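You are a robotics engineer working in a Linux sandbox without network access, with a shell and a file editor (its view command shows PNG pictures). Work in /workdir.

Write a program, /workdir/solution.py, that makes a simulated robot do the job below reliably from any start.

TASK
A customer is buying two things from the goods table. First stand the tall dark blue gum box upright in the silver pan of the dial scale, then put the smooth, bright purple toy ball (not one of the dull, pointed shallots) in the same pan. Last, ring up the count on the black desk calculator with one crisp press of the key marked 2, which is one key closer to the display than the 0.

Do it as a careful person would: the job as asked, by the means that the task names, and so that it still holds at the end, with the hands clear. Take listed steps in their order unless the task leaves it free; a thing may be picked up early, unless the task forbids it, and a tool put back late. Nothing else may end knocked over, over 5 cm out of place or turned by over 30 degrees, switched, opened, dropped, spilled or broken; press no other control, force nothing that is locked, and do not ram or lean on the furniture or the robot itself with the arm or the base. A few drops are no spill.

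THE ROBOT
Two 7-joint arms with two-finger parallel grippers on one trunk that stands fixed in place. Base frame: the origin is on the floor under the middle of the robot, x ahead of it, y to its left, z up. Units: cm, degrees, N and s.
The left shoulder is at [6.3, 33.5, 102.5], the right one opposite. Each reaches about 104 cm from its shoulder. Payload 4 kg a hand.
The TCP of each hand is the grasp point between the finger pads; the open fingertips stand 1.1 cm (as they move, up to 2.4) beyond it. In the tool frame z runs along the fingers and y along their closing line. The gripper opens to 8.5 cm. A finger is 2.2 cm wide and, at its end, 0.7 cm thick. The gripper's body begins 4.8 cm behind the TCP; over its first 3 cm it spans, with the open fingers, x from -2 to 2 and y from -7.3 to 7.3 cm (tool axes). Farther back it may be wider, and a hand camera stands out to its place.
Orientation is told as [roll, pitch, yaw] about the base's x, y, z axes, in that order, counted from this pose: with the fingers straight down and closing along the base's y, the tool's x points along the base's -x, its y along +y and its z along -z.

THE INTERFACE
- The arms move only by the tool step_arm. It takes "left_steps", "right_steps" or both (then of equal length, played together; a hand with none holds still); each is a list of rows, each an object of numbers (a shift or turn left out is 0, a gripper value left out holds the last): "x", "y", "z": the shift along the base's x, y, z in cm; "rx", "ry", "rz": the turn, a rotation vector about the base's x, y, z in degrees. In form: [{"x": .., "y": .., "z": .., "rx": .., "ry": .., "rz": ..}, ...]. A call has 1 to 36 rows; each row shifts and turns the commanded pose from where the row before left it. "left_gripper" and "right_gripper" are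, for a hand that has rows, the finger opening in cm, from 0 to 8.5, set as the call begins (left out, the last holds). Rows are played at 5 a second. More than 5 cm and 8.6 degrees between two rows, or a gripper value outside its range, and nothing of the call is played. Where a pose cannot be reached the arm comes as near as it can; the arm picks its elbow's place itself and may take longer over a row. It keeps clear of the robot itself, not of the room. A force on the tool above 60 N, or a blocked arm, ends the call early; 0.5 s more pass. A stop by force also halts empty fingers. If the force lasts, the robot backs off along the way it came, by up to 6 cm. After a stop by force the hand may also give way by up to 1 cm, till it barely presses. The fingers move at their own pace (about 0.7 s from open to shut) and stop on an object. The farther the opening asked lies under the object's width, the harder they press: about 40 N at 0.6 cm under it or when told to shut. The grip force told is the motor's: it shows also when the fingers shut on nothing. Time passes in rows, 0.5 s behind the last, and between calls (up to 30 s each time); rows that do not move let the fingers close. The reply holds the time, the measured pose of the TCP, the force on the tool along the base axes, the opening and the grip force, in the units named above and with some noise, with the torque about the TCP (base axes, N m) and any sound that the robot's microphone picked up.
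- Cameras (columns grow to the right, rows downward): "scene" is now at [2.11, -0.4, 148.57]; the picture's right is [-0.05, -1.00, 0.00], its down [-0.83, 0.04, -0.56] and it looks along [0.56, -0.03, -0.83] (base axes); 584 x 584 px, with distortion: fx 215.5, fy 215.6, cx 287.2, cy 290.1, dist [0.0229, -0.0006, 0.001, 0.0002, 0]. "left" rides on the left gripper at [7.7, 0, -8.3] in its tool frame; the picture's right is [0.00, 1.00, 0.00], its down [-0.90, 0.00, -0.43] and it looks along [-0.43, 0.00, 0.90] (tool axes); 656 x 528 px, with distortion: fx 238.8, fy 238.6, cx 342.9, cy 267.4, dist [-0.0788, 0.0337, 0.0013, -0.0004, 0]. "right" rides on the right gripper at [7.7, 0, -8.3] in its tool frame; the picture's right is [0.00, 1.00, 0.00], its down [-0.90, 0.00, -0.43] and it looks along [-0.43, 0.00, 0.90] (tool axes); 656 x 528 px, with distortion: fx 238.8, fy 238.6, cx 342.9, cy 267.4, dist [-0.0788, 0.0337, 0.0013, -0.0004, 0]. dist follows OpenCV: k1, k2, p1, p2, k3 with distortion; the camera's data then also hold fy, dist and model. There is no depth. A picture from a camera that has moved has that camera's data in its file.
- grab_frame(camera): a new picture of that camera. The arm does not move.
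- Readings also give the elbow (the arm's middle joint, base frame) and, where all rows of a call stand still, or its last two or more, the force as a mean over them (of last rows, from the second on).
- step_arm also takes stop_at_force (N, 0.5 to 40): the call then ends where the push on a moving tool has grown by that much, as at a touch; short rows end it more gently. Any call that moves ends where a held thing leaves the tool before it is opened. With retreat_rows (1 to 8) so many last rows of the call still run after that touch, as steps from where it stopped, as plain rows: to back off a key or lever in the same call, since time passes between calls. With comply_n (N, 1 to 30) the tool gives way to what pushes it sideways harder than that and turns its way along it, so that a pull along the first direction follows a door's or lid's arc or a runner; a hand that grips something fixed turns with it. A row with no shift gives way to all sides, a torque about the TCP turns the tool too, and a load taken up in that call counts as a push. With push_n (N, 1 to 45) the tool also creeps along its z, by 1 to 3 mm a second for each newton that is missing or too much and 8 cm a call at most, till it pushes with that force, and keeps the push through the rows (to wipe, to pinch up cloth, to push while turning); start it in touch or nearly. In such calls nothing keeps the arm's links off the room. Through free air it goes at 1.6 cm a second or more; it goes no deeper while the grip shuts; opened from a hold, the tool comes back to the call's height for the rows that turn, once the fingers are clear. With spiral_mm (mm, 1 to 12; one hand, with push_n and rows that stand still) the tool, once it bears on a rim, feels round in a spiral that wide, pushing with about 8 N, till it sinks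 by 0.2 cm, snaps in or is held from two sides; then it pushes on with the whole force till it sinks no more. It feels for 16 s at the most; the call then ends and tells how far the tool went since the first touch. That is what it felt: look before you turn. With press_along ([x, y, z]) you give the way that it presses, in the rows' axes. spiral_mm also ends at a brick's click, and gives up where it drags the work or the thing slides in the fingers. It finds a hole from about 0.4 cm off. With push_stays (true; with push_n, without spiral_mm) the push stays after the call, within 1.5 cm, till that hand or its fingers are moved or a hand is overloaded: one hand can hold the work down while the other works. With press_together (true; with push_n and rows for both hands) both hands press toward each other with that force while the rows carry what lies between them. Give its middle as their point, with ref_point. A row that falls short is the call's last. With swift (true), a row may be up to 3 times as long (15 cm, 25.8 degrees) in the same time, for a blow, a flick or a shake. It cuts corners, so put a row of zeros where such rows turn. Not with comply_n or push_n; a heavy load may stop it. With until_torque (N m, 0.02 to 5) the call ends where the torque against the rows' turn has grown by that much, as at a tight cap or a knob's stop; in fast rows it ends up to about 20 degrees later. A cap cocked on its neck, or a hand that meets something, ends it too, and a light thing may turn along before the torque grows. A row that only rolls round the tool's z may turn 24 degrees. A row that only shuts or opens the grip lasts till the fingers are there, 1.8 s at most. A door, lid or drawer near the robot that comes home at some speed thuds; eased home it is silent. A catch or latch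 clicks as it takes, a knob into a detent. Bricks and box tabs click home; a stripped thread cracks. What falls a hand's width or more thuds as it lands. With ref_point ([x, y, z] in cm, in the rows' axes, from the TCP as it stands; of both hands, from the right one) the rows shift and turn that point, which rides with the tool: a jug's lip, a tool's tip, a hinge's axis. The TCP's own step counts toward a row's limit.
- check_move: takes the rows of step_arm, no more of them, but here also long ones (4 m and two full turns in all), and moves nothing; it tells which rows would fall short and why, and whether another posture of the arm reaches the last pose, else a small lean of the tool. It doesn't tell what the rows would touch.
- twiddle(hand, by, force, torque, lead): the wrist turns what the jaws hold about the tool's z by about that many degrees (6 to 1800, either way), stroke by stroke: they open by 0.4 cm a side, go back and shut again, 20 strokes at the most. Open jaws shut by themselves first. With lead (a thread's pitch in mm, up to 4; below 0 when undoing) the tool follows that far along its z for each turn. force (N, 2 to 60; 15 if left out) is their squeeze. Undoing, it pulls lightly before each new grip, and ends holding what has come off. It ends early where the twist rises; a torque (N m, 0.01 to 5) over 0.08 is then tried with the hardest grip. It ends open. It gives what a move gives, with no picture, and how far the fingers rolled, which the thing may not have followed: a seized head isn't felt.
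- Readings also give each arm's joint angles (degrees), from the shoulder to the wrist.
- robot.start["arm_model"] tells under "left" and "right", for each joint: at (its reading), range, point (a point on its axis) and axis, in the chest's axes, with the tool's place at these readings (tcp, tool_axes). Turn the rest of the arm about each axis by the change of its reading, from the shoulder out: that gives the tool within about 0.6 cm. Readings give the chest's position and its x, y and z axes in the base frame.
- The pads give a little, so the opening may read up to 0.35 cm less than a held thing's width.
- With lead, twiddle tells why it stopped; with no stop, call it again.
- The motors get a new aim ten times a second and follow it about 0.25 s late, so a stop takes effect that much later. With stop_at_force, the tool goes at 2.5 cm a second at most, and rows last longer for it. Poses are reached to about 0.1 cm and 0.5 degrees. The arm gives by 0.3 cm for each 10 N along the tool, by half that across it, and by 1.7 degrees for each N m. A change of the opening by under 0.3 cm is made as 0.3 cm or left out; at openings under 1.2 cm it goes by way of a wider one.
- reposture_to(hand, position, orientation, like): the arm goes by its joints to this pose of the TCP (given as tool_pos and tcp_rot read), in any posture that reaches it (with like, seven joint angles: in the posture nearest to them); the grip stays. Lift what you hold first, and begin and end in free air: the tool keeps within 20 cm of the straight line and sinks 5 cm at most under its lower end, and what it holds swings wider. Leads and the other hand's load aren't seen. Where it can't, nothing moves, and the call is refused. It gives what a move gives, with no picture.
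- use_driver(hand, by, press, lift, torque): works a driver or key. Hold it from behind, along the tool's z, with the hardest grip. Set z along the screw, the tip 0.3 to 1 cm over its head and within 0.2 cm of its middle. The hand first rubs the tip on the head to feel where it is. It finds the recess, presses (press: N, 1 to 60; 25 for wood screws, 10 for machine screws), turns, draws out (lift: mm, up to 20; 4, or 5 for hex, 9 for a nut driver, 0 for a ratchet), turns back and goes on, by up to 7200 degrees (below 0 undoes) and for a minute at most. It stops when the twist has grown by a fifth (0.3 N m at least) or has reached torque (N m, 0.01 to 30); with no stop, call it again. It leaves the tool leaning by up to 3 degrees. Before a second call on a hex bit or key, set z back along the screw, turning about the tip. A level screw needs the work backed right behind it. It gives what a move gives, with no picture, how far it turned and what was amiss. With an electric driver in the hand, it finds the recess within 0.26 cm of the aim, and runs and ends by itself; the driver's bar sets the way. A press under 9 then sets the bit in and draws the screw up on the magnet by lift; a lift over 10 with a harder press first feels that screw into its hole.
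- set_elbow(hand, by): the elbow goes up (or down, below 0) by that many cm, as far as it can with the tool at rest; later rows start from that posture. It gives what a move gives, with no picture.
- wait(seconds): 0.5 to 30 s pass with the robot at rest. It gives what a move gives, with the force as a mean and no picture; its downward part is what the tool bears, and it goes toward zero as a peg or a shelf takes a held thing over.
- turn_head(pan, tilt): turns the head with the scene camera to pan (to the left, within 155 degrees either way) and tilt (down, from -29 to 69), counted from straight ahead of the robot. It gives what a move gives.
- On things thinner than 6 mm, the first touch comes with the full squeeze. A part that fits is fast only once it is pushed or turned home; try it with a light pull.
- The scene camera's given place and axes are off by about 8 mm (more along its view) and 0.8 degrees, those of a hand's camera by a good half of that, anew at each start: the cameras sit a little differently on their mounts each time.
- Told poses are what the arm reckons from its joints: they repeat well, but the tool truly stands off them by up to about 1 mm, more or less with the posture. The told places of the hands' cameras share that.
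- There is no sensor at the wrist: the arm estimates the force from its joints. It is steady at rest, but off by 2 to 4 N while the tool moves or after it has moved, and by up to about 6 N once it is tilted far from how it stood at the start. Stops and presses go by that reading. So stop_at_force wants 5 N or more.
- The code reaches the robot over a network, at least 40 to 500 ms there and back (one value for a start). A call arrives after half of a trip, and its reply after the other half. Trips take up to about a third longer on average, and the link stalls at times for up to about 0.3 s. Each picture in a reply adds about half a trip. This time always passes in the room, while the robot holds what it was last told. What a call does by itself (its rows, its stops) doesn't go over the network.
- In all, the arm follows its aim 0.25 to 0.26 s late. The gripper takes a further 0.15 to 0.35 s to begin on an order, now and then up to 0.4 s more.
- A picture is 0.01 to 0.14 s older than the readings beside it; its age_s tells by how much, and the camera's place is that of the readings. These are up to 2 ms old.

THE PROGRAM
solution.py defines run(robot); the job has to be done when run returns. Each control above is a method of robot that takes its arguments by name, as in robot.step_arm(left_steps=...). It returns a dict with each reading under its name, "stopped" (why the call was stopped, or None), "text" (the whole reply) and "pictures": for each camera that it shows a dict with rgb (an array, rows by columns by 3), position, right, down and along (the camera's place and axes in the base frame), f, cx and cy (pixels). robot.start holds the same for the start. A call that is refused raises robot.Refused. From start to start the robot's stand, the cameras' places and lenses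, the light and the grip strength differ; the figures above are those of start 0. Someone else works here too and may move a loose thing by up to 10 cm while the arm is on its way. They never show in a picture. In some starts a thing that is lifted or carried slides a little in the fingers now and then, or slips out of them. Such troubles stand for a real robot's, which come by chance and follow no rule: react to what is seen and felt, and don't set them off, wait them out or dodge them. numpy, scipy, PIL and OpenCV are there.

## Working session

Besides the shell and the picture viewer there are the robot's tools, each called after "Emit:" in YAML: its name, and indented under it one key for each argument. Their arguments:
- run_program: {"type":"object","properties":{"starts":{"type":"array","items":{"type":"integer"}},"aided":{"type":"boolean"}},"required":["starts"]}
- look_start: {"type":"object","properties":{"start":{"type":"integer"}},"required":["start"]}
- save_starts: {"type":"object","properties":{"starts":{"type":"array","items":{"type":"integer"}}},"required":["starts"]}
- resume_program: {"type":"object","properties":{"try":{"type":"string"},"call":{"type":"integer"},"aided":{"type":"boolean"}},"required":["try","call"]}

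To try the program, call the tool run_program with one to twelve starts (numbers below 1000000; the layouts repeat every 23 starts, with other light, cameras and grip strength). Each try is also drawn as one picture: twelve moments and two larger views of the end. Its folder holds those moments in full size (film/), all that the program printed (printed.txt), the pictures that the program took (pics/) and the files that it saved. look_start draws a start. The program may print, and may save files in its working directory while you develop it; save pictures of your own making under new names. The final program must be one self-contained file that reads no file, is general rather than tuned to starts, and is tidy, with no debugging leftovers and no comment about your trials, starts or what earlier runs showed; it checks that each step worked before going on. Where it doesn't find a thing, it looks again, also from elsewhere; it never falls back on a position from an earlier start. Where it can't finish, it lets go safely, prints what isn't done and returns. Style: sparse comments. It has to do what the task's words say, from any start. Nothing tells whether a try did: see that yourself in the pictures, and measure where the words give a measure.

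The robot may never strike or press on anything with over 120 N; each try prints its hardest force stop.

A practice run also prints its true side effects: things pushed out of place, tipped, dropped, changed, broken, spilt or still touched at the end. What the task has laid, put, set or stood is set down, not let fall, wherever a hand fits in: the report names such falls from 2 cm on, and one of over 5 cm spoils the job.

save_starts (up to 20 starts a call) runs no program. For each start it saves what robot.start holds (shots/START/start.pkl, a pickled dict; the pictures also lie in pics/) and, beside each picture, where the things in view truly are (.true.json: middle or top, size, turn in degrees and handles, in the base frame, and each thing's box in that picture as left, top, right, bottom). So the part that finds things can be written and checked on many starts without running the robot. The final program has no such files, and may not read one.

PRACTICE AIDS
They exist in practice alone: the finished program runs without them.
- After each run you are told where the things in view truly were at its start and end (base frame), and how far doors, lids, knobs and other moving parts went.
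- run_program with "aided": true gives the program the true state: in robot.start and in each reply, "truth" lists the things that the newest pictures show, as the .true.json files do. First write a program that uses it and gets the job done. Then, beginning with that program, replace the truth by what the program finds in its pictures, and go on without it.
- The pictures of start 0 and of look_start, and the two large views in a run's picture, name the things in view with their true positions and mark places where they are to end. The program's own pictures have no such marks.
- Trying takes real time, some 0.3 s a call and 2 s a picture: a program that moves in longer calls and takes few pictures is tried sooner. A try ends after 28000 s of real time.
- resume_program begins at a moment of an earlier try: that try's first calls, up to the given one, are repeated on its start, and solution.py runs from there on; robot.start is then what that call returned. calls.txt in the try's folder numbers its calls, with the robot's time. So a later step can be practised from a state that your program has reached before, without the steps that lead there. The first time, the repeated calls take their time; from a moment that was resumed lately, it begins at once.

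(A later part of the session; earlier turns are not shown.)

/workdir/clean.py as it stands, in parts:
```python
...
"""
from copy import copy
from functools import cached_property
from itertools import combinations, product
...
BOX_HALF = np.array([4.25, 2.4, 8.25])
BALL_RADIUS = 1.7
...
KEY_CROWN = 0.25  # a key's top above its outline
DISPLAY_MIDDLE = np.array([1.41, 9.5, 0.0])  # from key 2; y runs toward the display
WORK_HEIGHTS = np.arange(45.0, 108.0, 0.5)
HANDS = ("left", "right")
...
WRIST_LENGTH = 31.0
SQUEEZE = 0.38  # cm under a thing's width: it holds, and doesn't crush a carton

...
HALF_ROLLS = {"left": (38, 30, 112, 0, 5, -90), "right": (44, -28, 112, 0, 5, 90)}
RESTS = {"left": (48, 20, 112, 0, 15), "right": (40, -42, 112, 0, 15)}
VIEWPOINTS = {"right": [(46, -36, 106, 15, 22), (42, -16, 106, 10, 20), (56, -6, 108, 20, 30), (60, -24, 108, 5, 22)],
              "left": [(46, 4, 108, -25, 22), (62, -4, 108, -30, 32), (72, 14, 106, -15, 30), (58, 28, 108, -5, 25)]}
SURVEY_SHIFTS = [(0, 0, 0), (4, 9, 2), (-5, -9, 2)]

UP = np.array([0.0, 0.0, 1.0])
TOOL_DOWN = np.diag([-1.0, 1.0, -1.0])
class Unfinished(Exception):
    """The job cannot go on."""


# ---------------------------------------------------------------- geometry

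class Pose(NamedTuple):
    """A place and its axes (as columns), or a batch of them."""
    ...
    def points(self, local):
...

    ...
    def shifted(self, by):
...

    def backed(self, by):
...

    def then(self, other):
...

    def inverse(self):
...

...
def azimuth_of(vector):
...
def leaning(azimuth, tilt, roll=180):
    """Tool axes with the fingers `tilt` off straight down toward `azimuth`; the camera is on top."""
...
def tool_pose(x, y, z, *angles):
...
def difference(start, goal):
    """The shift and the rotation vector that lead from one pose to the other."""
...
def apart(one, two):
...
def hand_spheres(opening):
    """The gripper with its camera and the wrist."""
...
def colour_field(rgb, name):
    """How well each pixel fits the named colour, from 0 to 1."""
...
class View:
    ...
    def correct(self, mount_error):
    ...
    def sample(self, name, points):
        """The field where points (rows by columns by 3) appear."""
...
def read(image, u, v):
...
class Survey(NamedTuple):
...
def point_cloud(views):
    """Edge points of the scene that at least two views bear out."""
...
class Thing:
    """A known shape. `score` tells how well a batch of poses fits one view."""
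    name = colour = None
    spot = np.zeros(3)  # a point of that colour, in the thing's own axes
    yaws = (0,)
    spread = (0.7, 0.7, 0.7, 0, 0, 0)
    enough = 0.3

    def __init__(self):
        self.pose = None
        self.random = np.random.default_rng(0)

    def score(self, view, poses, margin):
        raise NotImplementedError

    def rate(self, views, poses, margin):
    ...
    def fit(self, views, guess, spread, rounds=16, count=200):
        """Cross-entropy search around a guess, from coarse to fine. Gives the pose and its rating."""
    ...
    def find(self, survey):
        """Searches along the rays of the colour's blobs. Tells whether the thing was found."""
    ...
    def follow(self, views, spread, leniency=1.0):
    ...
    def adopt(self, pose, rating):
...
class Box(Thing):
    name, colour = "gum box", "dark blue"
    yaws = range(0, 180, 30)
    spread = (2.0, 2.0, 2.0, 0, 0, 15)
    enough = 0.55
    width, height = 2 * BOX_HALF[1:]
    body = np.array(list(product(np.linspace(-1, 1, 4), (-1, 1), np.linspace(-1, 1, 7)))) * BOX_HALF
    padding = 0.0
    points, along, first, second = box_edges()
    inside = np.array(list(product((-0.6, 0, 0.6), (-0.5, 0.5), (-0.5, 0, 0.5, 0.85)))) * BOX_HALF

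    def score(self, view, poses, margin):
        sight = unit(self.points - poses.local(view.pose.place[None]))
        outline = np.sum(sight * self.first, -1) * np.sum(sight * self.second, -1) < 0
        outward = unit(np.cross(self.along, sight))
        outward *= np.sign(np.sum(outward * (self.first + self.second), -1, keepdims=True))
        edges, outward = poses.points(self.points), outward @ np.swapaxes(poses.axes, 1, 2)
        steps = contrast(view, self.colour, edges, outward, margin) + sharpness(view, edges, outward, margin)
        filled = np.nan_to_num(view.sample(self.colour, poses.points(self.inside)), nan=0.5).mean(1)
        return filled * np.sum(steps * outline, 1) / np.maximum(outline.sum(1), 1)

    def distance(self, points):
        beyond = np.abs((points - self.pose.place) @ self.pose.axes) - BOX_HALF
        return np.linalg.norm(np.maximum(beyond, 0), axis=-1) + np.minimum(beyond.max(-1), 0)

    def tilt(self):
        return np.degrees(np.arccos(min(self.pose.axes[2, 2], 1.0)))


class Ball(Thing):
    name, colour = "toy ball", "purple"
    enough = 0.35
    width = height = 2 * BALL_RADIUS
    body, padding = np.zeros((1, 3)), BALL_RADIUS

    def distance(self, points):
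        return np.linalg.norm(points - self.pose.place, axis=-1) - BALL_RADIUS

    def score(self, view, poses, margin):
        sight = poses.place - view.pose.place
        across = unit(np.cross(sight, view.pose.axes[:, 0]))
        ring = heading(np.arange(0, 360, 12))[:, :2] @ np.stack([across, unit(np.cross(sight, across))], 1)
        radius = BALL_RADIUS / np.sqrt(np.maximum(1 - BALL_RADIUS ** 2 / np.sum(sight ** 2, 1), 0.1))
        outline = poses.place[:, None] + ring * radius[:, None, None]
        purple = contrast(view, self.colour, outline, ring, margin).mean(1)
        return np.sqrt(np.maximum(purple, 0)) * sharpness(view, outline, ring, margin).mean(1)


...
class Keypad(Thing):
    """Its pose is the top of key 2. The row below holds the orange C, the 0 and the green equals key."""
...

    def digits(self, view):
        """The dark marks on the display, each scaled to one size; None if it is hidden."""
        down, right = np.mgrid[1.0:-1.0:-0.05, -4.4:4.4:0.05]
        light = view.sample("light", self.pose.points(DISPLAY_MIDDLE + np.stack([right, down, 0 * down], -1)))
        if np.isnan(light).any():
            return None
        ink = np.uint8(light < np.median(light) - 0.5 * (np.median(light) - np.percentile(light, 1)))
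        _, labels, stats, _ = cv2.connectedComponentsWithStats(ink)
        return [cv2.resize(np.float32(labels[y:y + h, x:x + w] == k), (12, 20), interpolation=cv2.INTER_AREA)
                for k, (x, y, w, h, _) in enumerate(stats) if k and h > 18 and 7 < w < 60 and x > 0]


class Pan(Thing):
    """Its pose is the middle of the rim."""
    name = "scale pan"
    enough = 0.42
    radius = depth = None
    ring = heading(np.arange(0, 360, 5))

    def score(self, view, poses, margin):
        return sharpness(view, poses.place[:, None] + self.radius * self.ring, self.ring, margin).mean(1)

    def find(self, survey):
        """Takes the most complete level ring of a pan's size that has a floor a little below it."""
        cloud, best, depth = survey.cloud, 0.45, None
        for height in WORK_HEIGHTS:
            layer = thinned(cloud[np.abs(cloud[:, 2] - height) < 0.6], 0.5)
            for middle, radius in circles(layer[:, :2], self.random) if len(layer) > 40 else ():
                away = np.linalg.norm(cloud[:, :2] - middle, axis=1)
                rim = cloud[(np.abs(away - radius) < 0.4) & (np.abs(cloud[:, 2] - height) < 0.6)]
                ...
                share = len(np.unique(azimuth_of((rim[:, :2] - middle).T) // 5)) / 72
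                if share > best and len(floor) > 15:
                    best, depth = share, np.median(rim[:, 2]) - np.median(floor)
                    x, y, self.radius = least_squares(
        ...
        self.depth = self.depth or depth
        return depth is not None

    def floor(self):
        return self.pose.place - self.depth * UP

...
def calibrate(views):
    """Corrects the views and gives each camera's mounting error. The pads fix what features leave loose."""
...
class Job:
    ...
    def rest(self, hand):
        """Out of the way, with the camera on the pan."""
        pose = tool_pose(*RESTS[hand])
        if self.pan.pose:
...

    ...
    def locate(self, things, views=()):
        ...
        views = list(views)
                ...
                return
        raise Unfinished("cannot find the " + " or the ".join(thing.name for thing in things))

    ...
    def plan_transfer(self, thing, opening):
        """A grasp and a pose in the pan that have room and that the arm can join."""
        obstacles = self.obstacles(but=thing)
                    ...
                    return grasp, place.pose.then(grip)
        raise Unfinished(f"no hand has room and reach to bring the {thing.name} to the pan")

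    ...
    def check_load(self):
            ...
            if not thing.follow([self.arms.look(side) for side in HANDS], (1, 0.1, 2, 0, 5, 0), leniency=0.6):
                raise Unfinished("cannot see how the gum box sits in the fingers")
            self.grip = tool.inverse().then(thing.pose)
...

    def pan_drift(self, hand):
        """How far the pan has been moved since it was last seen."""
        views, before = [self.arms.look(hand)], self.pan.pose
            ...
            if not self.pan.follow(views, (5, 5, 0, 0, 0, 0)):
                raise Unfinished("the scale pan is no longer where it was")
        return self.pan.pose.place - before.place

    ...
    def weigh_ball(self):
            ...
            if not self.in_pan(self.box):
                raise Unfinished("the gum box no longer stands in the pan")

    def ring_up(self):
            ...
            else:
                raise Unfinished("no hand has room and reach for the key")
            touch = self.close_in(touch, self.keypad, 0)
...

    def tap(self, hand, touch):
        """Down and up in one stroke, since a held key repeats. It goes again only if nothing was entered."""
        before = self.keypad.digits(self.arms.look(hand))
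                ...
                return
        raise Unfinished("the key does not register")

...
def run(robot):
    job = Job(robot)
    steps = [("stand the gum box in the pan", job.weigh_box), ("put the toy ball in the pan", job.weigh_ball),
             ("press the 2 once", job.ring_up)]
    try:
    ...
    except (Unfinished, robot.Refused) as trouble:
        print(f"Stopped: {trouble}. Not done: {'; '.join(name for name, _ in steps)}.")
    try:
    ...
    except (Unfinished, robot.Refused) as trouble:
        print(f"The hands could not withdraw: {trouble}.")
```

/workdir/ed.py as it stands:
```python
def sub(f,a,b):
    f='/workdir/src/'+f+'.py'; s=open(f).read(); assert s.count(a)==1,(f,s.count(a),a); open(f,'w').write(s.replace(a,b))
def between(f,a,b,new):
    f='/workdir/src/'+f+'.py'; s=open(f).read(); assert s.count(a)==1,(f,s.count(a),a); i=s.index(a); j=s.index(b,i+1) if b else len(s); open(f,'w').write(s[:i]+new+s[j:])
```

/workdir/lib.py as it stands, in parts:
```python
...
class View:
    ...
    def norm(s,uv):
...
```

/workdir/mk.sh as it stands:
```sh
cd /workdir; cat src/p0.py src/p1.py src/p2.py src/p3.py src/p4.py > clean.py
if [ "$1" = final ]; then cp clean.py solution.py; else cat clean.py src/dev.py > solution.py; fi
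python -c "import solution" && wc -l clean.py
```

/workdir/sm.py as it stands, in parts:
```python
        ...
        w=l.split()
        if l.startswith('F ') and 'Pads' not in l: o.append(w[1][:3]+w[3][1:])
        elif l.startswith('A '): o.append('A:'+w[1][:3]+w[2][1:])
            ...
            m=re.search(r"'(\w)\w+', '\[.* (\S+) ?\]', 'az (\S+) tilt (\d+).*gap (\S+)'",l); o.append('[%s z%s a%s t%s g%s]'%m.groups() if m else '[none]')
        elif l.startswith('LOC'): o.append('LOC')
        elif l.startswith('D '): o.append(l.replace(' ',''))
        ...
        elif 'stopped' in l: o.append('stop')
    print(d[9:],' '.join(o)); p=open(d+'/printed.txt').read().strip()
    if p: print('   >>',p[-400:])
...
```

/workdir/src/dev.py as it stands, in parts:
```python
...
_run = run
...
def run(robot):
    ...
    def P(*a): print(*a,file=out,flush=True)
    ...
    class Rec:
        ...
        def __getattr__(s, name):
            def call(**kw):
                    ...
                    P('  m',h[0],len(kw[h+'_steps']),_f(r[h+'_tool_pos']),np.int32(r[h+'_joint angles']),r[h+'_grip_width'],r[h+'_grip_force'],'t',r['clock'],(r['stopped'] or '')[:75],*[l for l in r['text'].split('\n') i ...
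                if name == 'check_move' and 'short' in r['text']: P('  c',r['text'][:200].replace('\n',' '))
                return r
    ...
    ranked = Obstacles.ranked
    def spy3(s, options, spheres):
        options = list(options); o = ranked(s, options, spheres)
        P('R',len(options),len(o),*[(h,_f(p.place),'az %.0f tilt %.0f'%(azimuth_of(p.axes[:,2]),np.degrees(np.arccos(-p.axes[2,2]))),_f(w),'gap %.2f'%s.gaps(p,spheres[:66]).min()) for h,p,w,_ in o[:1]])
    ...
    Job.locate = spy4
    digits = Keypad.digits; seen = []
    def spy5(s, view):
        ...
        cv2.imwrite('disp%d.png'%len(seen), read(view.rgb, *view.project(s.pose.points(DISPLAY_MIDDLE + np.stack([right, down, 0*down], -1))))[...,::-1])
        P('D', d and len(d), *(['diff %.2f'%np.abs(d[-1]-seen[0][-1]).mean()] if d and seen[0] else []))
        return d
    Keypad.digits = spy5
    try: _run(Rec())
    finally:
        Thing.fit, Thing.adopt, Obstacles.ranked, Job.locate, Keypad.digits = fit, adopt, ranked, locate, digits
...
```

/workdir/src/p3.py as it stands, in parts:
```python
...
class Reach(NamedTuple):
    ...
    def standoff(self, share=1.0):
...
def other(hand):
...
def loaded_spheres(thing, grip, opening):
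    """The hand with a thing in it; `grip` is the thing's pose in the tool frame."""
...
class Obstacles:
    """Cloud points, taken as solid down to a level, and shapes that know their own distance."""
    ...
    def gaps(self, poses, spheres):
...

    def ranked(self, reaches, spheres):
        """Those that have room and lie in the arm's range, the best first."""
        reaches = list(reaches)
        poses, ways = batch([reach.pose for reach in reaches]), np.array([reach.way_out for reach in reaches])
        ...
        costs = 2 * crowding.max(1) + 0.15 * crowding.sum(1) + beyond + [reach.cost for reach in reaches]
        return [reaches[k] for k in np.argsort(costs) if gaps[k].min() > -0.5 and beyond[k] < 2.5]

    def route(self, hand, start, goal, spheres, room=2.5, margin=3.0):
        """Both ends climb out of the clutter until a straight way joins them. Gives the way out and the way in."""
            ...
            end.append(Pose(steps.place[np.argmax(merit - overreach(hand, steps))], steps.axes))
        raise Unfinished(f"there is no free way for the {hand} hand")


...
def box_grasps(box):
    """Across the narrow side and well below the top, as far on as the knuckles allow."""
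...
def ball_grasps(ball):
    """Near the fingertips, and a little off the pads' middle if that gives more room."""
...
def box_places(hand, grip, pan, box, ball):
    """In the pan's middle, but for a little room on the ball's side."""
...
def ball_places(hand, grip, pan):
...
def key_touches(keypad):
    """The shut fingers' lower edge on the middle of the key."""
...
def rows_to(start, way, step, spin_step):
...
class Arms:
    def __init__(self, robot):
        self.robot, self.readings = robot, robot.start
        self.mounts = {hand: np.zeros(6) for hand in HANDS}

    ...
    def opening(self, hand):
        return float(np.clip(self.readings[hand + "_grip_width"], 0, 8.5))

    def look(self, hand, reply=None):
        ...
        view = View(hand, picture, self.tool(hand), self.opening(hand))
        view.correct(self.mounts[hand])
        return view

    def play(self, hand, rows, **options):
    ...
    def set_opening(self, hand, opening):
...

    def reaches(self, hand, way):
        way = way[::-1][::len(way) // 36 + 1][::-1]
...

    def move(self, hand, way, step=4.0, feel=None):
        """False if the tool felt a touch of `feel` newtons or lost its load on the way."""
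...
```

```bash
cd /workdir && cat > src/p4.py <<'E'
# ---------------------------------------------------------------- the job

@dataclass
class Load:
    hand: str
    thing: Thing
    source: Pose
    grip: Pose  # the thing's pose in the tool frame

    def tool_for(self, pose, rise=0.0):
        return pose.then(self.grip.inverse()).shifted(rise * UP)


class Job:
    def __init__(self, robot):
        self.arms = Arms(robot)
        self.pan, self.box, self.ball, self.keypad = Pan(), Box(), Ball(), Keypad()
        self.cloud, self.table = np.zeros((0, 3)), WORK_HEIGHTS[0]
        self.load = None

    def obstacles(self, but=None, level=None):
        shapes = [thing for thing in (self.pan, self.box, self.ball) if thing.pose and thing is not but]
        return Obstacles(self.cloud, level or self.table + 0.7, shapes)

    def way_to(self, hand, goal):
        out, into = self.obstacles().route(hand, self.arms.tool(hand), goal, hand_spheres(self.arms.opening(hand)))
        return out + into

    def in_free_air(self, pose):
        obstacles = self.obstacles()
        while obstacles.gaps(pose, hand_spheres(WIDE_OPEN)).min() < 4:
            pose = pose.shifted(2 * UP)
        return pose

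    def rest(self, hand):
        """Out of the way, with the camera on the pan."""
        pose = tool_pose(*RESTS[hand])
        if self.pan.pose:
            pose = self.in_free_air(Pose(pose.place, leaning(azimuth_of(self.pan.pose.place - pose.place), 62)))
        if np.linalg.norm(np.concatenate(difference(self.arms.tool(hand), pose))) > 2:
            self.arms.move(hand, self.way_to(hand, pose))
            self.arms.unwind(hand)

    def survey(self, shift, views):
        for hand, viewpoints in VIEWPOINTS.items():
            self.rest(other(hand))
            self.arms.set_opening(hand, WIDE_OPEN)
            for viewpoint in viewpoints:
                way = self.way_to(hand, self.in_free_air(tool_pose(*viewpoint).shifted(shift)))
                if self.arms.reaches(hand, way):
                    self.arms.move(hand, way)
                    views.append(self.arms.look(hand))
        self.arms.mounts = self.arms.mounts or calibrate(views)
        views = [view for view in views if view.pose.place[2] > WORK_HEIGHTS[-1]]
        return Survey(views, point_cloud(views))

    def locate(self, things, views=()):
        """Surveys the table, again from elsewhere if need be, and maps it without the things of known shape."""
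        views = list(views)
        for shift in SURVEY_SHIFTS:
            survey = self.survey(np.array(shift), views)
            things = [thing for thing in things if not thing.find(survey)]
            self.cloud = survey.cloud
            for thing in (self.pan, self.box, self.ball):
                if thing.pose and thing not in things:
                    self.cloud = self.cloud[~thing.covers(self.cloud)]
            if not things:
                return self.withdraw()
        raise Unfinished("cannot find the " + " or the ".join(thing.name for thing in things))

    def get_ready(self):
        views = [self.arms.look(hand, self.arms.readings) for hand in HANDS]
        for hand in HANDS:
            self.arms.move(hand, [tool_pose(*HALF_ROLLS[hand])])
            views.append(self.arms.look(hand))
        self.locate([self.pan, self.box, self.ball, self.keypad], views)
        self.table = self.box.pose.place[2] - self.box.height / 2

    def close_in(self, reach, thing):
        """Goes to the standoff, looking on the way, and gives the refined reach."""
        self.arms.set_opening(reach.hand, thing.opening)
        planned, views = thing.pose, []
        way = self.way_to(reach.hand, reach.standoff())
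        far = [pose for pose in way if apart(pose, way[-1]) > 7]
        for leg in filter(None, (far, way[len(far):])):
            self.arms.move(reach.hand, [thing.pose.then(planned.inverse()).then(pose) for pose in leg])
            views.append(self.arms.look(reach.hand))
            seen = thing.follow(views[-1:], np.multiply(thing.spread, (0.6, 0.6, 0, 0, 0, 0.4)))
            if not seen or apart(thing.pose, planned) > 1:
                raise Setback(f"the {thing.name} is no longer where it was")
        thing.follow(views, (0.15, 0.15, 0.3, 0, 0, thing.spread[5] / 8))
        return reach.moved(thing.pose.then(planned.inverse()))

    def plan_transfer(self, thing):
        """A grasp and a pose in the pan that have room and that the arm can join."""
        obstacles = self.obstacles(but=thing)
        grasps = box_grasps(thing) if thing is self.box else ball_grasps(thing)
        for grasp in obstacles.ranked(grasps, hand_spheres(thing.opening), 8):
            grip = grasp.pose.inverse().then(thing.pose)
            places = (box_places(grasp.hand, grip, self.pan, self.box, self.ball) if thing is self.box
                      else ball_places(grasp.hand, grip, self.pan))
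            for place in obstacles.ranked(places, loaded_spheres(thing, grip, thing.opening), 3):
                above = place.pose.shifted((self.pan.depth + 5) * UP)
                lifted = Pose(np.r_[grasp.pose.place[:2], above.place[2]], grasp.pose.axes)
                if self.arms.reaches(grasp.hand, [grasp.standoff(), grasp.pose, lifted, above, place.pose]):
                    return grasp, place.pose.then(grip)
        raise Setback(f"no hand has room and reach to bring the {thing.name} to the pan")

    def holds(self, hand, thing):
        return thing.width - SQUEEZE + 0.14 < self.arms.opening(hand) < thing.width + 0.4

    def pick(self, grasp, thing):
        hand = grasp.hand
        self.arms.move(hand, [grasp.standoff(0.9), grasp.pose], 0.5, feel=8)
        if apart(self.arms.tool(hand), grasp.pose) < 0.8:
            self.arms.set_opening(hand, thing.width - SQUEEZE)
        if not self.holds(hand, thing):
            self.arms.set_opening(hand, thing.opening)
            self.arms.move(hand, [grasp.standoff()], 1.2)
            raise Setback(f"the fingers did not get hold of the {thing.name}")
        self.load = Load(hand, thing, thing.pose, self.arms.tool(hand).inverse().then(thing.pose))

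    def let_go(self, pose):
        """`pose` is where the thing is expected to be from now on."""
        load, self.load = self.load, None
        load.thing.pose = pose
        self.arms.set_opening(load.hand, load.thing.opening)

    def feel_load(self):
        load = self.load
        if not self.holds(load.hand, load.thing):
            self.let_go(load.source)
            raise Setback(f"the {load.thing.name} slipped out of the fingers")

    def check_load(self):
        """The box may slide or swing in the fingers, so both cameras measure it anew."""
        self.feel_load()
        if self.load.thing is self.box:
            tool = self.arms.tool(self.load.hand)
            self.box.pose = tool.then(self.load.grip)
            if not self.box.follow([self.arms.look(hand) for hand in HANDS], (1, 0.1, 2, 0, 5, 0), leniency=0.6):
                raise Setback("cannot see how the gum box sits in the fingers")
            self.load.grip = tool.inverse().then(self.box.pose)

    def carry(self, target, rise, check):
        """Lifts the load clear, then brings it to `rise` above its target pose."""
        load, obstacles = self.load, self.obstacles(but=self.load.thing)
        for lifting in (True, False):
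            out, into = obstacles.route(load.hand, self.arms.tool(load.hand), load.tool_for(target, rise),
                                        loaded_spheres(load.thing, load.grip, load.thing.width), load.thing.room, 3.5)
            self.arms.move(load.hand, out if lifting else out + into, 2.0)
            check()

    def set_down(self, target):
        """Lowers the load until it bears on its support."""
        load = self.load
        for _ in range(3):
            self.arms.move(load.hand, [load.tool_for(target, 2)], 0.5, feel=8)
            self.check_load()
            self.arms.move(load.hand, [load.tool_for(target, 1.2)], 0.4, feel=8)
            touched = not self.arms.move(load.hand, [load.tool_for(target, -2)], 0.12, feel=5)
            self.feel_load()
            if touched and self.arms.tool(load.hand).place[2] < load.tool_for(target, 1).place[2]:
                return self.let_go(target)
        raise Setback(f"the {load.thing.name} does not come to rest in the pan")

    def pan_drift(self, hand):
        """How far the pan has been moved since it was last seen."""
        views, before = [self.arms.look(hand)], self.pan.pose
        stayed = self.pan.fit(views, before, (0.3, 0.3, 0, 0, 0, 0))[1]
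        pose, moved = self.pan.fit(views, before, (5, 5, 0, 0, 0, 0))
        if moved > stayed + 0.08:
            self.pan.adopt(pose, moved)
        if max(stayed, moved) < self.pan.enough:
            raise Setback("the scale pan is no longer where it was")
        return self.pan.pose.place - before.place

    def in_pan(self, thing):
        offset = thing.pose.place - self.pan.floor() - thing.height / 2 * UP
        if thing is self.box:
            return np.hypot(*offset[:2]) < 0.35 * self.pan.radius and abs(offset[2]) < 1.5 and thing.tilt() < 10
        return np.hypot(*offset[:2]) < 0.8 * self.pan.radius and -2 < offset[2] < self.pan.depth

    def seen_in_pan(self, thing):
        views = [self.arms.look(hand) for hand in HANDS]
        if thing is self.box:
            return thing.follow(views, (1, 1, 0.3, 1.5, 1.5, 5), leniency=0.7) and self.in_pan(thing)
        return any(thing.follow([view], (2, 2, 0, 0, 0, 0)) and self.in_pan(thing) for view in views)

    def transfer(self, thing):
        if self.in_pan(thing):
            return
        grasp, target = self.plan_transfer(thing)
        hand = grasp.hand
        self.pick(self.close_in(grasp, thing), thing)
        self.carry(target, self.pan.depth + 4, self.check_load)
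        drift = self.pan_drift(other(hand))
        if drift.any():
            self.carry(target.shifted(drift), self.pan.depth + 4, self.check_load)
        self.set_down(target.shifted(drift))
        self.arms.move(hand, [self.arms.tool(hand).backed(6)], 1.2)
        if not self.seen_in_pan(thing):
            raise Setback(f"the {thing.name} is not to be seen in the pan")
        self.rest(hand)

    def weigh_box(self):
        self.persist(lambda: self.transfer(self.box), [self.pan, self.box])

    def weigh_ball(self):
        self.persist(lambda: self.transfer(self.ball), [self.pan, self.ball])
        if not self.seen_in_pan(self.box):
            self.locate([self.box])
            if not self.in_pan(self.box):
                raise Unfinished("the gum box no longer stands in the pan")

    def ring_up(self):
        self.tap(self.persist(self.aim_at_key, [self.keypad]))

    def aim_at_key(self):
        obstacles = self.obstacles(level=self.keypad.pose.place[2] + 1)
        for touch in obstacles.ranked(key_touches(self.keypad), hand_spheres(0), 8):
            if self.arms.reaches(touch.hand, [touch.standoff(), touch.pose.shifted(-1.5 * UP)]):
                return self.close_in(touch, self.keypad)
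        raise Setback("no hand has room and reach for the key")

    def tap(self, touch):
        """Down and up in one stroke, since a held key repeats. It goes again only if nothing was entered."""
        hand = touch.hand
        before = self.keypad.display(self.arms.look(hand))
        for depth in KEY_DEPTHS:
            self.arms.move(hand, [touch.pose.shifted(1.5 * UP)], 1.5)
            down = rows_to(self.arms.tool(hand), [touch.pose.shifted(-depth * UP)], 0.4, 1)
            self.arms.play(hand, down + [{"z": 2.0}, {"z": 0.5}])
            clicks = self.arms.readings["text"].count("click")
            self.arms.move(hand, [touch.standoff()], 1.5)
            view, pressed = self.arms.look(hand), self.keypad.pose
            if not self.keypad.follow([view], (0.2, 0.2, 0, 0, 0, 1)):
                raise Unfinished("the calculator moved during the key press")
            touch = touch.moved(self.keypad.pose.then(pressed.inverse()))
            shown = self.keypad.display(view)
            if shown == "2" or (clicks == 1 and not shown):
                return
            if clicks or not shown or shown != before:
                raise Unfinished(f"after {clicks} clicks the display seems to read '{shown}'")
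        raise Unfinished("the key does not register")

    def persist(self, attempt, things):
        """After each setback, surveys the table for the things concerned and tries again."""
        for _ in range(RETRIES):
            try:
                return attempt()
            except Setback:
                self.withdraw()
                self.locate(things)
        return attempt()

    def withdraw(self):
        """Puts back what is still held, or failing that sets it straight down, and takes the hands out of the way."""
        if self.load:
            with suppress(Setback):
                self.carry(self.load.source, 5, self.feel_load)
        if self.load:
            hand = self.load.hand
            drop = self.arms.tool(hand).place[2] - self.load.tool_for(self.load.source, -1).place[2]
            with suppress(Setback):
                self.arms.move(hand, [self.arms.tool(hand).shifted(-drop * UP)], 0.3, feel=5)
            self.let_go(self.arms.tool(hand).then(self.load.grip))
        for hand in HANDS:
            self.rest(hand)


def run(robot):
    job = Job(robot)
    steps = [("stand the gum box in the pan", job.weigh_box), ("put the toy ball in the pan", job.weigh_ball),
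             ("press the 2 once", job.ring_up)]
    try:
        job.get_ready()
        while steps:
            steps[0][1]()
            steps.pop(0)
    except (Unfinished, robot.Refused) as trouble:
        print(f"Stopped: {trouble}. Not done: {'; '.join(name for name, _ in steps)}.")
    try:
        job.withdraw()
    except (Unfinished, robot.Refused) as trouble:
        print(f"The hands could not withdraw: {trouble}.")
E
python - <<'E'
from ed import *
sub('p0','from copy import copy\n','from contextlib import suppress\nfrom copy import copy\nfrom dataclasses import dataclass\n')
sub('p0','DISPLAY_MIDDLE =','KEY_DEPTHS = (0.9, 1.2, 1.5)  # the key\'s travel and the give of the arm, for each attempt\nDISPLAY_MIDDLE =')
sub('p0','SQUEEZE =','EASY_POSTURE = [0, 30, 0, 90, 0, 50, 0]\nWIDE_OPEN = 8.5\nSQUEEZE =')
sub('p0','RESTS = {"left": (48, 20, 112, 0, 15), "right": (40, -42, 112, 0, 15)}','RESTS = {"left": (58, 20, 110, 0, 15), "right": (48, -48, 109, 0, 15)}')
sub('p0','(-5, -9, 2)]\n','(-5, -9, 2)]\nRETRIES = 4\n')
sub('p0','''    """The job cannot go on."""
''','''    """The job cannot go on."""


class Setback(Unfinished):
    """This attempt has failed, but another may succeed."""
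''')
sub('p2','    enough = 0.3\n','    enough = 0.3  # the rating from which it counts as seen\n    opening = 0.0  # of the fingers that approach it\n')
sub('p2','    width, height = 2 * BOX_HALF[1:]\n','    width, height = 2 * BOX_HALF[1:]\n    opening, room = 7.0, 1.2\n')
sub('p2','    width = height = 2 * BALL_RADIUS\n','    width = height = 2 * BALL_RADIUS\n    opening, room = 4.3, 2.5\n')
sub('p2','    def tilt(self):','    def covers(self, points):\n        return self.distance(points) < 2.6\n\n    def tilt(self):')
sub('p2','axis=-1) - BALL_RADIUS\n','axis=-1) - BALL_RADIUS\n\n    def covers(self, points):\n        return self.distance(points) < 0.6\n')
sub('p2','    def floor(self):','''    def covers(self, points):
        offset = points - self.floor()
        return (np.hypot(offset[:, 0], offset[:, 1]) < self.radius + 1.5) & (offset[:, 2] > -2)

    def floor(self):''')
sub('p2','enough = 0.42','enough = 0.38')
sub('p2','''                if share > best and len(floor) > 15:
                    best, depth = share, np.median(rim[:, 2]) - np.median(floor)''','''                if share > best and (self.depth or len(floor) > 15):
                    best, depth = share, self.depth or np.median(rim[:, 2]) - np.median(floor)''')
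sub('p2','        for height in WORK_HEIGHTS:\n            layer','        for height in self.pose.place[2] + np.arange(-1, 1.5, 0.5) if self.pose else WORK_HEIGHTS:\n            layer')
between('p2','    def digits(self, view):','class Pan(','''    def display(self, view):
        """The digits that the display shows; none if it is hidden."""
        down, right = np.mgrid[1.0:-1.0:-0.05, -4.4:4.4:0.05]
        light = view.sample("light", self.pose.points(DISPLAY_MIDDLE + np.stack([right, down, 0 * down], -1)))
        if np.isnan(light).any():
            return ""
        ink = np.uint8(light < (np.median(light) + np.percentile(light, 1)) / 2)
        _, labels, stats, _ = cv2.connectedComponentsWithStats(ink)
        marks = [glyph(labels == k) for k, (x, _, w, h, _) in enumerate(stats) if k and h > 18 and 7 < w < 60 and x > 0]
        return "".join(min("0123456789", key=lambda digit: np.abs(mark - drawn(digit)).sum()) for mark in marks)


def glyph(mask):
    x, y, w, h = cv2.boundingRect(np.uint8(mask))
    return cv2.resize(np.float32(mask[y:y + h, x:x + w]), (12, 20), interpolation=cv2.INTER_AREA)


def drawn(digit):
    return glyph(cv2.putText(np.zeros((120, 120), np.uint8), digit, (20, 95), cv2.FONT_HERSHEY_SIMPLEX, 3, 1, 16))


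''')
between('p3','    def ranked(','        reaches = list','''    def ranked(self, reaches, spheres, count):
        """Those that have room and lie in the arm's range, the best first, and up to `count` for each hand."""
''')
sub('p3','''        return [reaches[k] for k in np.argsort(costs) if gaps[k].min() > -0.5 and beyond[k] < 2.5]
''','''        chosen = []
        for k in np.argsort(costs):
            if gaps[k].min() > -0.5 and beyond[k] < 2.5 and sum(r.hand == reaches[k].hand for r in chosen) < count:
                chosen.append(reaches[k])
        return chosen
''')
s=open('src/p3.py').read().replace('raise Unfinished','raise Setback'); open('src/p3.py','w').write(s)
sub('p3','self.mounts = {hand: np.zeros(6) for hand in HANDS}','self.mounts = {}')
sub('p3','        view.correct(self.mounts[hand])\n','        if self.mounts:\n            view.correct(self.mounts[hand])\n')
sub('p3','0, 8.5))','0, WIDE_OPEN))')
sub('p3','    def reaches(self, hand, way):','''    def unwind(self, hand):
        """Eases a twisted arm, so that it does not run into its joints' ends. The tool keeps its pose."""
        if abs(self.readings[hand + "_joint angles"][2]) > 60:
            with suppress(self.robot.Refused):
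                self.readings = self.robot.reposture_to(hand=hand, position=self.readings[hand + "_tool_pos"],
                                                        orientation=self.readings[hand + "_tcp_rot"], like=EASY_POSTURE)

    def reaches(self, hand, way):''')
sub('dev','def spy3(s, options, spheres):\n        options = list(options); o = ranked(s, options, spheres)','def spy3(s, options, spheres, n):\n        options = list(options); o = ranked(s, options, spheres, n)')
s=open('src/dev.py').read().replace('Keypad.digits','Keypad.display'); open('src/dev.py','w').write(s)
between('dev',"        P('D', d and","        return d\n","        P('D', d)\n")
sub('dev',"                if name == 'check_move'","                if name == 'reposture_to': P('U',kw['hand'],np.int32(r[kw['hand']+'_joint angles']),r['stopped'])\n                if name == 'check_move'")
sub('dev','    try: _run(Rec())\n',"    Setback.__init__ = lambda s, m: P('S', m)\n    try: _run(Rec())\n")
s=open('sm.py').read().replace("elif l.startswith('LOC')","elif l.startswith(('S ','U ')): o.append('<'+l+'>')\n        elif l.startswith('LOC')")
s=s.replace("    print(d[9:],' '.join(o));","    if len(sys.argv)<3: o=[x for x in o if not(x[0]=='[' and x!='[none]') and not re.match(r'(A:)?(Box|Bal|Key)\\.[06-9]|Key.1|stop',x)]\n    print(d[9:],' '.join(o));").replace("o.append(w[1][:3]+w[3][1:])","o.append(w[1][:3]+(w[3][1:] if w[3][0]=='0' and w[3][2]!='0' else '.99' if w[3][0] in '12' else '=0'))")
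open('sm.py','w').write(s)
E
sh mk.sh; cat > t8.py <<'E'
import glob,cv2,numpy as np
from clean import *
for f in sorted(glob.glob('runs/01[89]*/disp*.png')):
    rgb=cv2.GaussianBlur(cv2.resize(cv2.imread(f).astype(np.float32),None,fx=1.2,fy=1.2),(0,0),2)[10:50,12:188]; light=colour_field(rgb,'light')
    ink=np.uint8(light<(np.median(light)+np.percentile(light,1))/2); _,labels,stats,_=cv2.connectedComponentsWithStats(ink)
    for k,(x,_,w,h,_) in enumerate(stats):
        if k and h>18 and 7<w<60 and x>0:
            s=sorted((np.abs(glyph(labels==k)-drawn(d)).mean(),d) for d in '0123456789'); print('%s%.2f/%s%.2f'%(s[0][1]+':',s[0][0],s[1][1]+':',s[1][0]),end=' ')
E
python t8.py
```

```text
1117 clean.py
0:0.24/9:0.36 2:0.34/7:0.38 0:0.23/9:0.35 2:0.34/7:0.40 0:0.21/9:0.32 2:0.33/7:0.38 0:0.24/9:0.36 2:0.33/7:0.38 0:0.23/9:0.34 2:0.34/7:0.40 0:0.25/9:0.37 2:0.34/7:0.38 0:0.24/9:0.35 2:0.30/7:0.39 0:0.30/9:0.42 2:0.37/7:0.38 2:0.36/7:0.39 2:0.33/7:0.39 0:0.24/6:0.36 2:0.32/7:0.38 0:0.24/9:0.36 2:0.32/7:0.39 0:0.25/9:0.37 2:0.33/7:0.38 2:0.34/7:0.41 0:0.25/9:0.37 2:0.35/7:0.39 2:0.34/7:0.39 2:0.33/7:0.38 0:0.26/9:0.38 2:0.33/7:0.38 0:0.22/9:0.33 2:0.33/7:0.39 0:0.23/9:0.35 2:0.34/7:0.38 0:0.22/9:0.34 2:0.33/7:0.37 
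```

```bash
cd /workdir && cat > t8.py <<'E'
import glob,cv2,numpy as np
from clean import *
G=[]
for f in sorted(glob.glob('runs/01[89]*/disp*.png')):
    rgb=cv2.GaussianBlur(cv2.resize(cv2.imread(f).astype(np.float32),None,fx=1.2,fy=1.2),(0,0),2)[10:50,12:188]; light=colour_field(rgb,'light')
    ink=np.uint8(light<(np.median(light)+np.percentile(light,1))/2); _,labels,stats,_=cv2.connectedComponentsWithStats(ink)
    for k,(x,_,w,h,_) in enumerate(stats):
        if k and h>18 and 7<w<60 and x>0: G.append(('0' if 'disp0' in f else '2',glyph(labels==k)))
for font in (0,2,3):
  for th in (10,14,18,24):
    D={d:glyph(cv2.putText(np.zeros((120,120),np.uint8),d,(20,95),font,3,1,th)) for d in '0123456789'}
    m={'0':[],'2':[]}
    for t,g in G:
        s={d:np.corrcoef(g.ravel(),D[d].ravel())[0,1] for d in D}; m[t].append(s[t]-max(v for d,v in s.items() if d!=t))
    print(font,th,{t:(round(float(min(v)),2),round(float(np.mean(v)),2)) for t,v in m.items()})
E
python t8.py
```

```text
Traceback (most recent call last):
  File "/workdir/t8.py", line 15, in <module>
    print(font,th,{t:(round(float(min(v)),2),round(float(np.mean(v)),2)) for t,v in m.items()})
                                  ~~~^^^
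ValueError: min() iterable argument is empty
```

```bash
cd /workdir && sed -i "s/'disp0'/'disp1'/" t8.py && python t8.py
```

```text
0 10 {'0': (0.2, 0.22), '2': (0.1, 0.22)}
0 14 {'0': (0.26, 0.27), '2': (0.14, 0.22)}
0 18 {'0': (0.25, 0.27), '2': (0.12, 0.19)}
0 24 {'0': (0.2, 0.21), '2': (0.1, 0.16)}
2 10 {'0': (0.26, 0.28), '2': (0.12, 0.2)}
2 14 {'0': (0.26, 0.27), '2': (0.13, 0.19)}
2 18 {'0': (0.24, 0.26), '2': (0.09, 0.16)}
2 24 {'0': (0.14, 0.16), '2': (0.03, 0.11)}
3 10 {'0': (0.19, 0.21), '2': (0.16, 0.2)}
3 14 {'0': (0.19, 0.21), '2': (0.1, 0.16)}
3 18 {'0': (0.16, 0.18), '2': (0.02, 0.07)}
3 24 {'0': (0.12, 0.13), '2': (-0.12, -0.09)}
```

```bash
cd /workdir && python - <<'E'
from ed import *
sub('p2','''"".join(min("0123456789", key=lambda digit: np.abs(mark - drawn(digit)).sum()) for mark in marks)''','''"".join(max("0123456789", key=lambda digit: mark @ drawn(digit)) for mark in marks)''')
sub('p2','''    return cv2.resize(np.float32(mask[y:y + h, x:x + w]), (12, 20), interpolation=cv2.INTER_AREA)
''','''    shades = cv2.resize(np.float32(mask[y:y + h, x:x + w]), (12, 20), interpolation=cv2.INTER_AREA).ravel()
    return (shades - shades.mean()) / (shades.std() + 1e-6)
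''')
sub('p2','3, 1, 16))','3, 1, 14))')
E
cat > src/fault.py <<'E'

_run1 = _run
def _run(robot):
    x = [t['centre'][0] for t in robot.start['truth'] if t['name']=='scale pan'][0]
    F = set(FAULTS.get(x,'').split())
    ready, drift, move = Job.get_ready, Job.pan_drift, Arms.move; J = []
    def g(s):
        J.append(s); ready(s)
        for n,t,d in (('mbox',s.box,(-2,4,0)),('mball',s.ball,(2.5,5,0)),('mkey',s.keypad,(-3,4,0))):
            if n in F: t.pose = t.pose.shifted(np.array(d))
    def d(s,h):
        n = 'back'+type(s.load.thing).__name__
        if n in F: F.remove(n); raise Setback('injected')
        return drift(s,h)
    def m(s,hand,way,step=4.0,feel=None):
        L = J[0].load
        for k in (2,6,19):
            n = L and 'drop%s%d'%(type(L.thing).__name__,k)
            if n in F:
                F.remove(n); move(s,hand,way[:k],step); s.set_opening(hand,L.thing.width+0.6); move(s,hand,way[k:k+5],step); s.set_opening(hand,L.thing.width-SQUEEZE); return False
        return move(s,hand,way,step,feel)
    Job.get_ready, Job.pan_drift, Arms.move = g,d,m
    try: _run1(robot)
    finally: Job.get_ready, Job.pan_drift, Arms.move = ready,drift,move
E
sh mk.sh; cat src/fault.py >> solution.py; echo "FAULTS={71.1:'mbox mkey dropBall2',72.2:'mball dropBox2',66.9:'backBox backBall',72.4:'dropBall19'}" >> solution.py
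```

```text
1118 clean.py
```

Emit:
run_program:
  starts: [47,50,51,56]
  aided: true

```text
start 47: the program ran to its end; ended at 606 s after 347 calls; force stops 0; side effects: none; picture: runs/021_start47/film.png
truly, at the start (base frame, cm): mint gum box middle [79.9, -3.7, 69.7], turned -131.0 degrees; scale pan middle [71.1, -21.8, 89.7], turned -133.0 degrees; toy ball middle [55.4, -17.7, 63.2], turned -135.0 degrees; calculator two key middle [82.3, 17.1, 63.4], slid to -0.0 (shut 0.0, open 0.2); price card middle [71.1, -21.8, 87.4], its own corners [[70.8, -16.5, 87.3], [66.5, -24.4, 87.3], [71.4, -27.1, 87.3], [75.7, -19.2, 87.3]], 100% lying open
truly, at the end (base frame, cm): mint gum box middle [71.6, -21.2, 95.6], turned -130.0 degrees; scale pan middle [71.1, -21.8, 89.6], turned -133.0 degrees; toy ball middle [68.4, -6.0, 63.2], turned 86.0 degrees; calculator two key middle [82.3, 17.1, 63.4], slid to -0.0 (shut 0.0, open 0.2); price card middle [71.1, -21.7, 87.3], its own corners [[70.8, -16.4, 87.3], [66.5, -24.3, 87.3], [71.4, -27.0, 87.3], [75.7, -19.1, 87.3]], 100% lying open
truly, parts that move: calculator two key slides from 0 (shut) to 2 (open) mm: -0 at the start, -0 to -0 on the way, -0 at the end; scale needle turns from -60 (shut) to 420 (open) degrees: -0.1 at the start, -0.1 to 10.8 on the way, 10.8 at the end; calculator clear key slides from 0 (shut) to 2 (open) mm: -0 at the start, -0 to -0 on the way, -0 at the end; calculator zero key slides from 0 (shut) to 2 (open) mm: -0 at the start, -0 to -0 on the way, -0 at the end; calculator one key slides from 0 (shut) to 2 (open) mm: -0 at the start, -0 to -0 on the way, -0 at the end; calculator equals key slides from 0 (shut) to 2 (open) mm: -0 at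 the start, -0 to -0 on the way, -0 at the end; calculator plus key slides from 0 (shut) to 2 (open) mm: -0 at the start, -0 to -0 on the way, -0 at the end; scale platform slides from -2 (shut) to 16 (open) mm: -0 at the start, -0 to -0 on the way, -0 at the end
Stopped: no hand has room and reach to bring the toy ball to the pan. Not done: put the toy ball in the pan; press the 2 once.

start 50: the program ran to its end; ended at 292 s after 160 calls; force stops 0; side effects: none; picture: runs/021_start50/film.png
truly, at the start (base frame, cm): mint gum box middle [79.8, 2.5, 69.7], turned -127.0 degrees; scale pan middle [72.2, -16.1, 89.7], turned -129.0 degrees; toy ball middle [56.3, -13.1, 63.2], turned -131.0 degrees; calculator two key middle [80.9, 23.4, 63.4], slid to -0.0 (shut 0.0, open 0.2)
truly, at the end (base frame, cm): mint gum box middle [72.6, -15.5, 95.6], turned -129.0 degrees; scale pan middle [72.2, -16.1, 89.6], turned -129.0 degrees; toy ball middle [69.3, -19.5, 89.0], turned -142.0 degrees; calculator two key middle [80.9, 23.4, 63.4], slid to -0.0 (shut 0.0, open 0.2); jug middle [59.7, 1.1, 71.4], turned -19.0 degrees; price card middle [72.2, -16.1, 87.3], its own corners [[71.6, -10.8, 87.3], [67.8, -19.0, 87.3], [72.8, -21.4, 87.3], [76.6, -13.2, 87.3]], 100% lying open
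truly, parts that move: calculator two key slides from 0 (shut) to 2 (open) mm: -0 at the start, -0 to -0 on the way, -0 at the end; scale needle turns from -60 (shut) to 420 (open) degrees: -0.1 at the start, -0.1 to 17.1 on the way, 11 at the end; calculator zero key slides from 0 (shut) to 2 (open) mm: -0 at the start, -0 to -0 on the way, -0 at the end; calculator plus key slides from 0 (shut) to 2 (open) mm: -0 at the start, -0 to -0 on the way, -0 at the end; calculator equals key slides from 0 (shut) to 2 (open) mm: -0 at the start, -0 to -0 on the way, -0 at the end; scale platform slides from -2 (shut) to 16 (open) mm: -0 at the start, -0 to -0 on the way, -0 at the end; ribbed bucket handle turns from 0 (shut) to 120 (open) degrees: -0 at the start, -0 to -0 on the way, -0 at the end; zero screw turns from -90 (shut) to 90 (open) degrees: -0 at the start, -0 to -0 on the way, -0 at the end

start 51: the program ran to its end; ended at 269 s after 130 calls; force stops 0; side effects: none; picture: runs/021_start51/film.png
truly, at the start (base frame, cm): mint gum box middle [80.5, 0.8, 69.7], turned -129.0 degrees; scale pan middle [72.4, -17.6, 89.7], turned -131.0 degrees; toy ball middle [56.6, -14.2, 63.2], turned -133.0 degrees; calculator two key middle [82.2, 21.6, 63.4], slid to -0.0 (shut 0.0, open 0.2); price card middle [72.4, -17.6, 87.4], its own corners [[71.9, -12.3, 87.3], [67.9, -20.4, 87.3], [72.9, -22.9, 87.3], [76.9, -14.8, 87.3]], 100% lying open
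truly, at the end (base frame, cm): mint gum box middle [73.3, -17.2, 95.6], turned -123.0 degrees; scale pan middle [72.4, -17.6, 89.6], turned -131.0 degrees; toy ball middle [67.4, -18.5, 89.0], turned -62.0 degrees; calculator two key middle [82.3, 21.6, 63.4], slid to -0.0 (shut 0.0, open 0.2); jug middle [60.3, 0.0, 71.4], turned -21.0 degrees; price card middle [72.9, -17.8, 87.3], its own corners [[72.1, -12.6, 87.3], [68.6, -20.9, 87.3], [73.7, -23.0, 87.3], [77.3, -14.8, 87.3]], 100% lying open
truly, parts that move: calculator two key slides from 0 (shut) to 2 (open) mm: -0 at the start, -0 to -0 on the way, -0 at the end; scale needle turns from -60 (shut) to 420 (open) degrees: -0.1 at the start, -0.1 to 16.8 on the way, 11.1 at the end; calculator clear key slides from 0 (shut) to 2 (open) mm: -0 at the start, -0 to -0 on the way, -0 at the end; calculator zero key slides from 0 (shut) to 2 (open) mm: -0 at the start, -0 to -0 on the way, -0 at the end; calculator equals key slides from 0 (shut) to 2 (open) mm: -0 at the start, -0 to -0 on the way, -0 at the end; calculator plus key slides from 0 (shut) to 2 (open) mm: -0 at the start, -0 to -0 on the way, -0 at the end; scale platform slides from -2 (shut) to 16 (open) mm: -0 at the start, -0 to -0 on the way, -0 at the end; ribbed bucket handle turns from 0 (shut) to 120 (open) degrees: -0 at the start, -0 to -0 on the way, -0 at the end

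start 56: the program ran to its end; ended at 712 s after 330 calls; force stops 0; side effects: none; picture: runs/021_start56/film.png
truly, at the start (base frame, cm): mint gum box middle [77.2, -8.9, 69.7], turned -136.0 degrees; scale pan middle [66.9, -26.1, 89.7], turned -138.0 degrees; toy ball middle [51.6, -20.7, 63.2], turned -140.0 degrees; calculator two key middle [81.5, 11.6, 63.4], slid to -0.0 (shut 0.0, open 0.2); price card middle [66.9, -26.1, 87.4], its own corners [[67.1, -20.8, 87.3], [62.1, -28.3, 87.3], [66.7, -31.4, 87.3], [71.7, -23.9, 87.3]], 100% lying open
truly, at the end (base frame, cm): mint gum box middle [67.3, -25.8, 95.6], turned -137.0 degrees; scale pan middle [66.9, -26.1, 89.6], turned -138.0 degrees; toy ball middle [62.3, -30.3, 89.0], turned -134.0 degrees; calculator two key middle [81.5, 11.6, 63.4], slid to -0.0 (shut 0.0, open 0.2); price card middle [66.9, -26.1, 87.3], its own corners [[67.0, -20.8, 87.3], [62.0, -28.3, 87.3], [66.7, -31.4, 87.3], [71.7, -23.9, 87.3]], 100% lying open; zero screw middle [73.1, -33.0, 78.4], turned to -0.0 degrees (shut -90.0, open 90.0)
truly, parts that move: calculator two key slides from 0 (shut) to 2 (open) mm: -0 at the start, -0 to -0 on the way, -0 at the end; scale needle turns from -60 (shut) to 420 (open) degrees: -0.1 at the start, -0.1 to 18.8 on the way, 11 at the end; calculator clear key slides from 0 (shut) to 2 (open) mm: -0 at the start, -0 to -0 on the way, -0 at the end; calculator one key slides from 0 (shut) to 2 (open) mm: -0 at the start, -0 to -0 on the way, -0 at the end; calculator zero key slides from 0 (shut) to 2 (open) mm: -0 at the start, -0 to -0 on the way, -0 at the end; calculator four key slides from 0 (shut) to 2 (open) mm: -0 at the start, -0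 to -0 on the way, -0 at the end; calculator equals key slides from 0 (shut) to 2 (open) mm: -0 at the start, -0 to -0 on the way, -0 at the end; calculator plus key slides from 0 (shut) to 2 (open) mm: -0 at the start, -0 to -0 on the way, -0 at the end
```

```bash
cd /workdir && python sm.py 021
```

```text
start47 LOC <U right [-23   8   0  91  -6  66  26] None> <U left [-55  43 -67  93 -26  48  89] None> <S the gum box is no longer where it was> <U left [-54  42 -66  92 -26  49  89] None> LOC <U right [ 76 -60  84 103   4  52  68] None> <U left [-55  45 -71  92 -21  47  85] None> Pan.53 Pan.53 Box.57 <U left [-56  46 -73  92 -18  47  82] None> <S the toy ball slipped out of the fingers> <U right [ 76 -60  84 102   4  54  69] None> LOC <U left [-57  49 -77  92 -12  46  78] None> <U right [ 75 -61  83 103   5  52  68] None> <U left [-56  46 -72  92 -19  47  84] None> [none] <S no hand has room and reach to bring the toy ball to the pan> LOC <U left [-56  46 -72  92 -19  47  83] None> <U right [ 76 -61  84 102   5  54  68] None> <U left [-55  43 -68  92 -25  49  88] None> [none] <S no hand has room and reach to bring the toy ball to the pan> LOC A:Bal.30 <U left [-56  47 -73  92 -17  47  82] None> <U right [ 76 -60  84 102   4  53  69] None> <U left [-55  44 -69  92 -23  48  87] None> [none] <S no hand has room and reach to bring the toy ball to the pan> LOC <U left [-56  46 -72  92 -19  47  84] None> <U right [ 76 -61  84 102   5  53  68] None> <U left [-55  43 -67  92 -25  49  88] None> [none] <S no hand has room and reach to bring the toy ball to the pan>
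   >> Stopped: no hand has room and reach to bring the toy ball to the pan. Not done: put the toy ball in the pan; press the 2 once.
start50 LOC <S the gum box slipped out of the fingers> LOC <U right [ 79 -64  82  98   8  58  68] None> Pan.56 Pan.56 <U left [-59  56 -88  96   6  39  59] None> [none] <S no hand has room and reach to bring the toy ball to the pan> LOC <U left [-60  53 -85  96   0  38  64] None> Pan.55 Pan.55 Bal.35 A:Bal.35 Bal.51 D0 click D2 <U left [-60  54 -86  96   1  39  63] None>
start51 LOC <U right [ 78 -62  83  99   7  57  68] None> Box.51 Box.46 Pan.57 Pan.57 Box.47 thud <S the toy ball slipped out of the fingers> <U right [ 77 -58  88 100   0  56  74] None> LOC Pan.55 Pan.55 Bal.50 <U left [-59  55 -88  96   6  39  60] None> Box.50 D0 click D2 <U left [-60  56 -88  96   6  39  59] None>
start56 LOC <U right [-21   8   3  91  -7  66  27] None> <S injected> LOC <U right [ 76 -61  84 101   5  54  69] None> Pan.56 Pan.56 <S the fingers did not get hold of the toy ball> LOC <U left [-51  45 -64  86 -24  57  91] None> <S the fingers did not get hold of the toy ball> <U left [-51  46 -66  85 -22  57  89] None> LOC <U right [ 76 -60  84 102   4  53  69] None> <U left [-52  49 -71  86 -16  55  84] None> <S injected> <U right [ 76 -61  83 101   6  54  68] None> LOC <U left [-53  52 -75  86 -11  54  80] None> <S the fingers did not get hold of the toy ball> <U left [-53  52 -76  86 -11  54  80] None> LOC <U right [ 76 -60  85 102   3  53  69] None> <U left [-53  52 -76  85 -10  55  79] None> <U left [-53  49 -71  86 -16  55  85] None> Pan.53 Pan.53 Bal.46 Box.59 D0 click D2 <U left [-52  48 -71  86 -16  55  84] None>
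```

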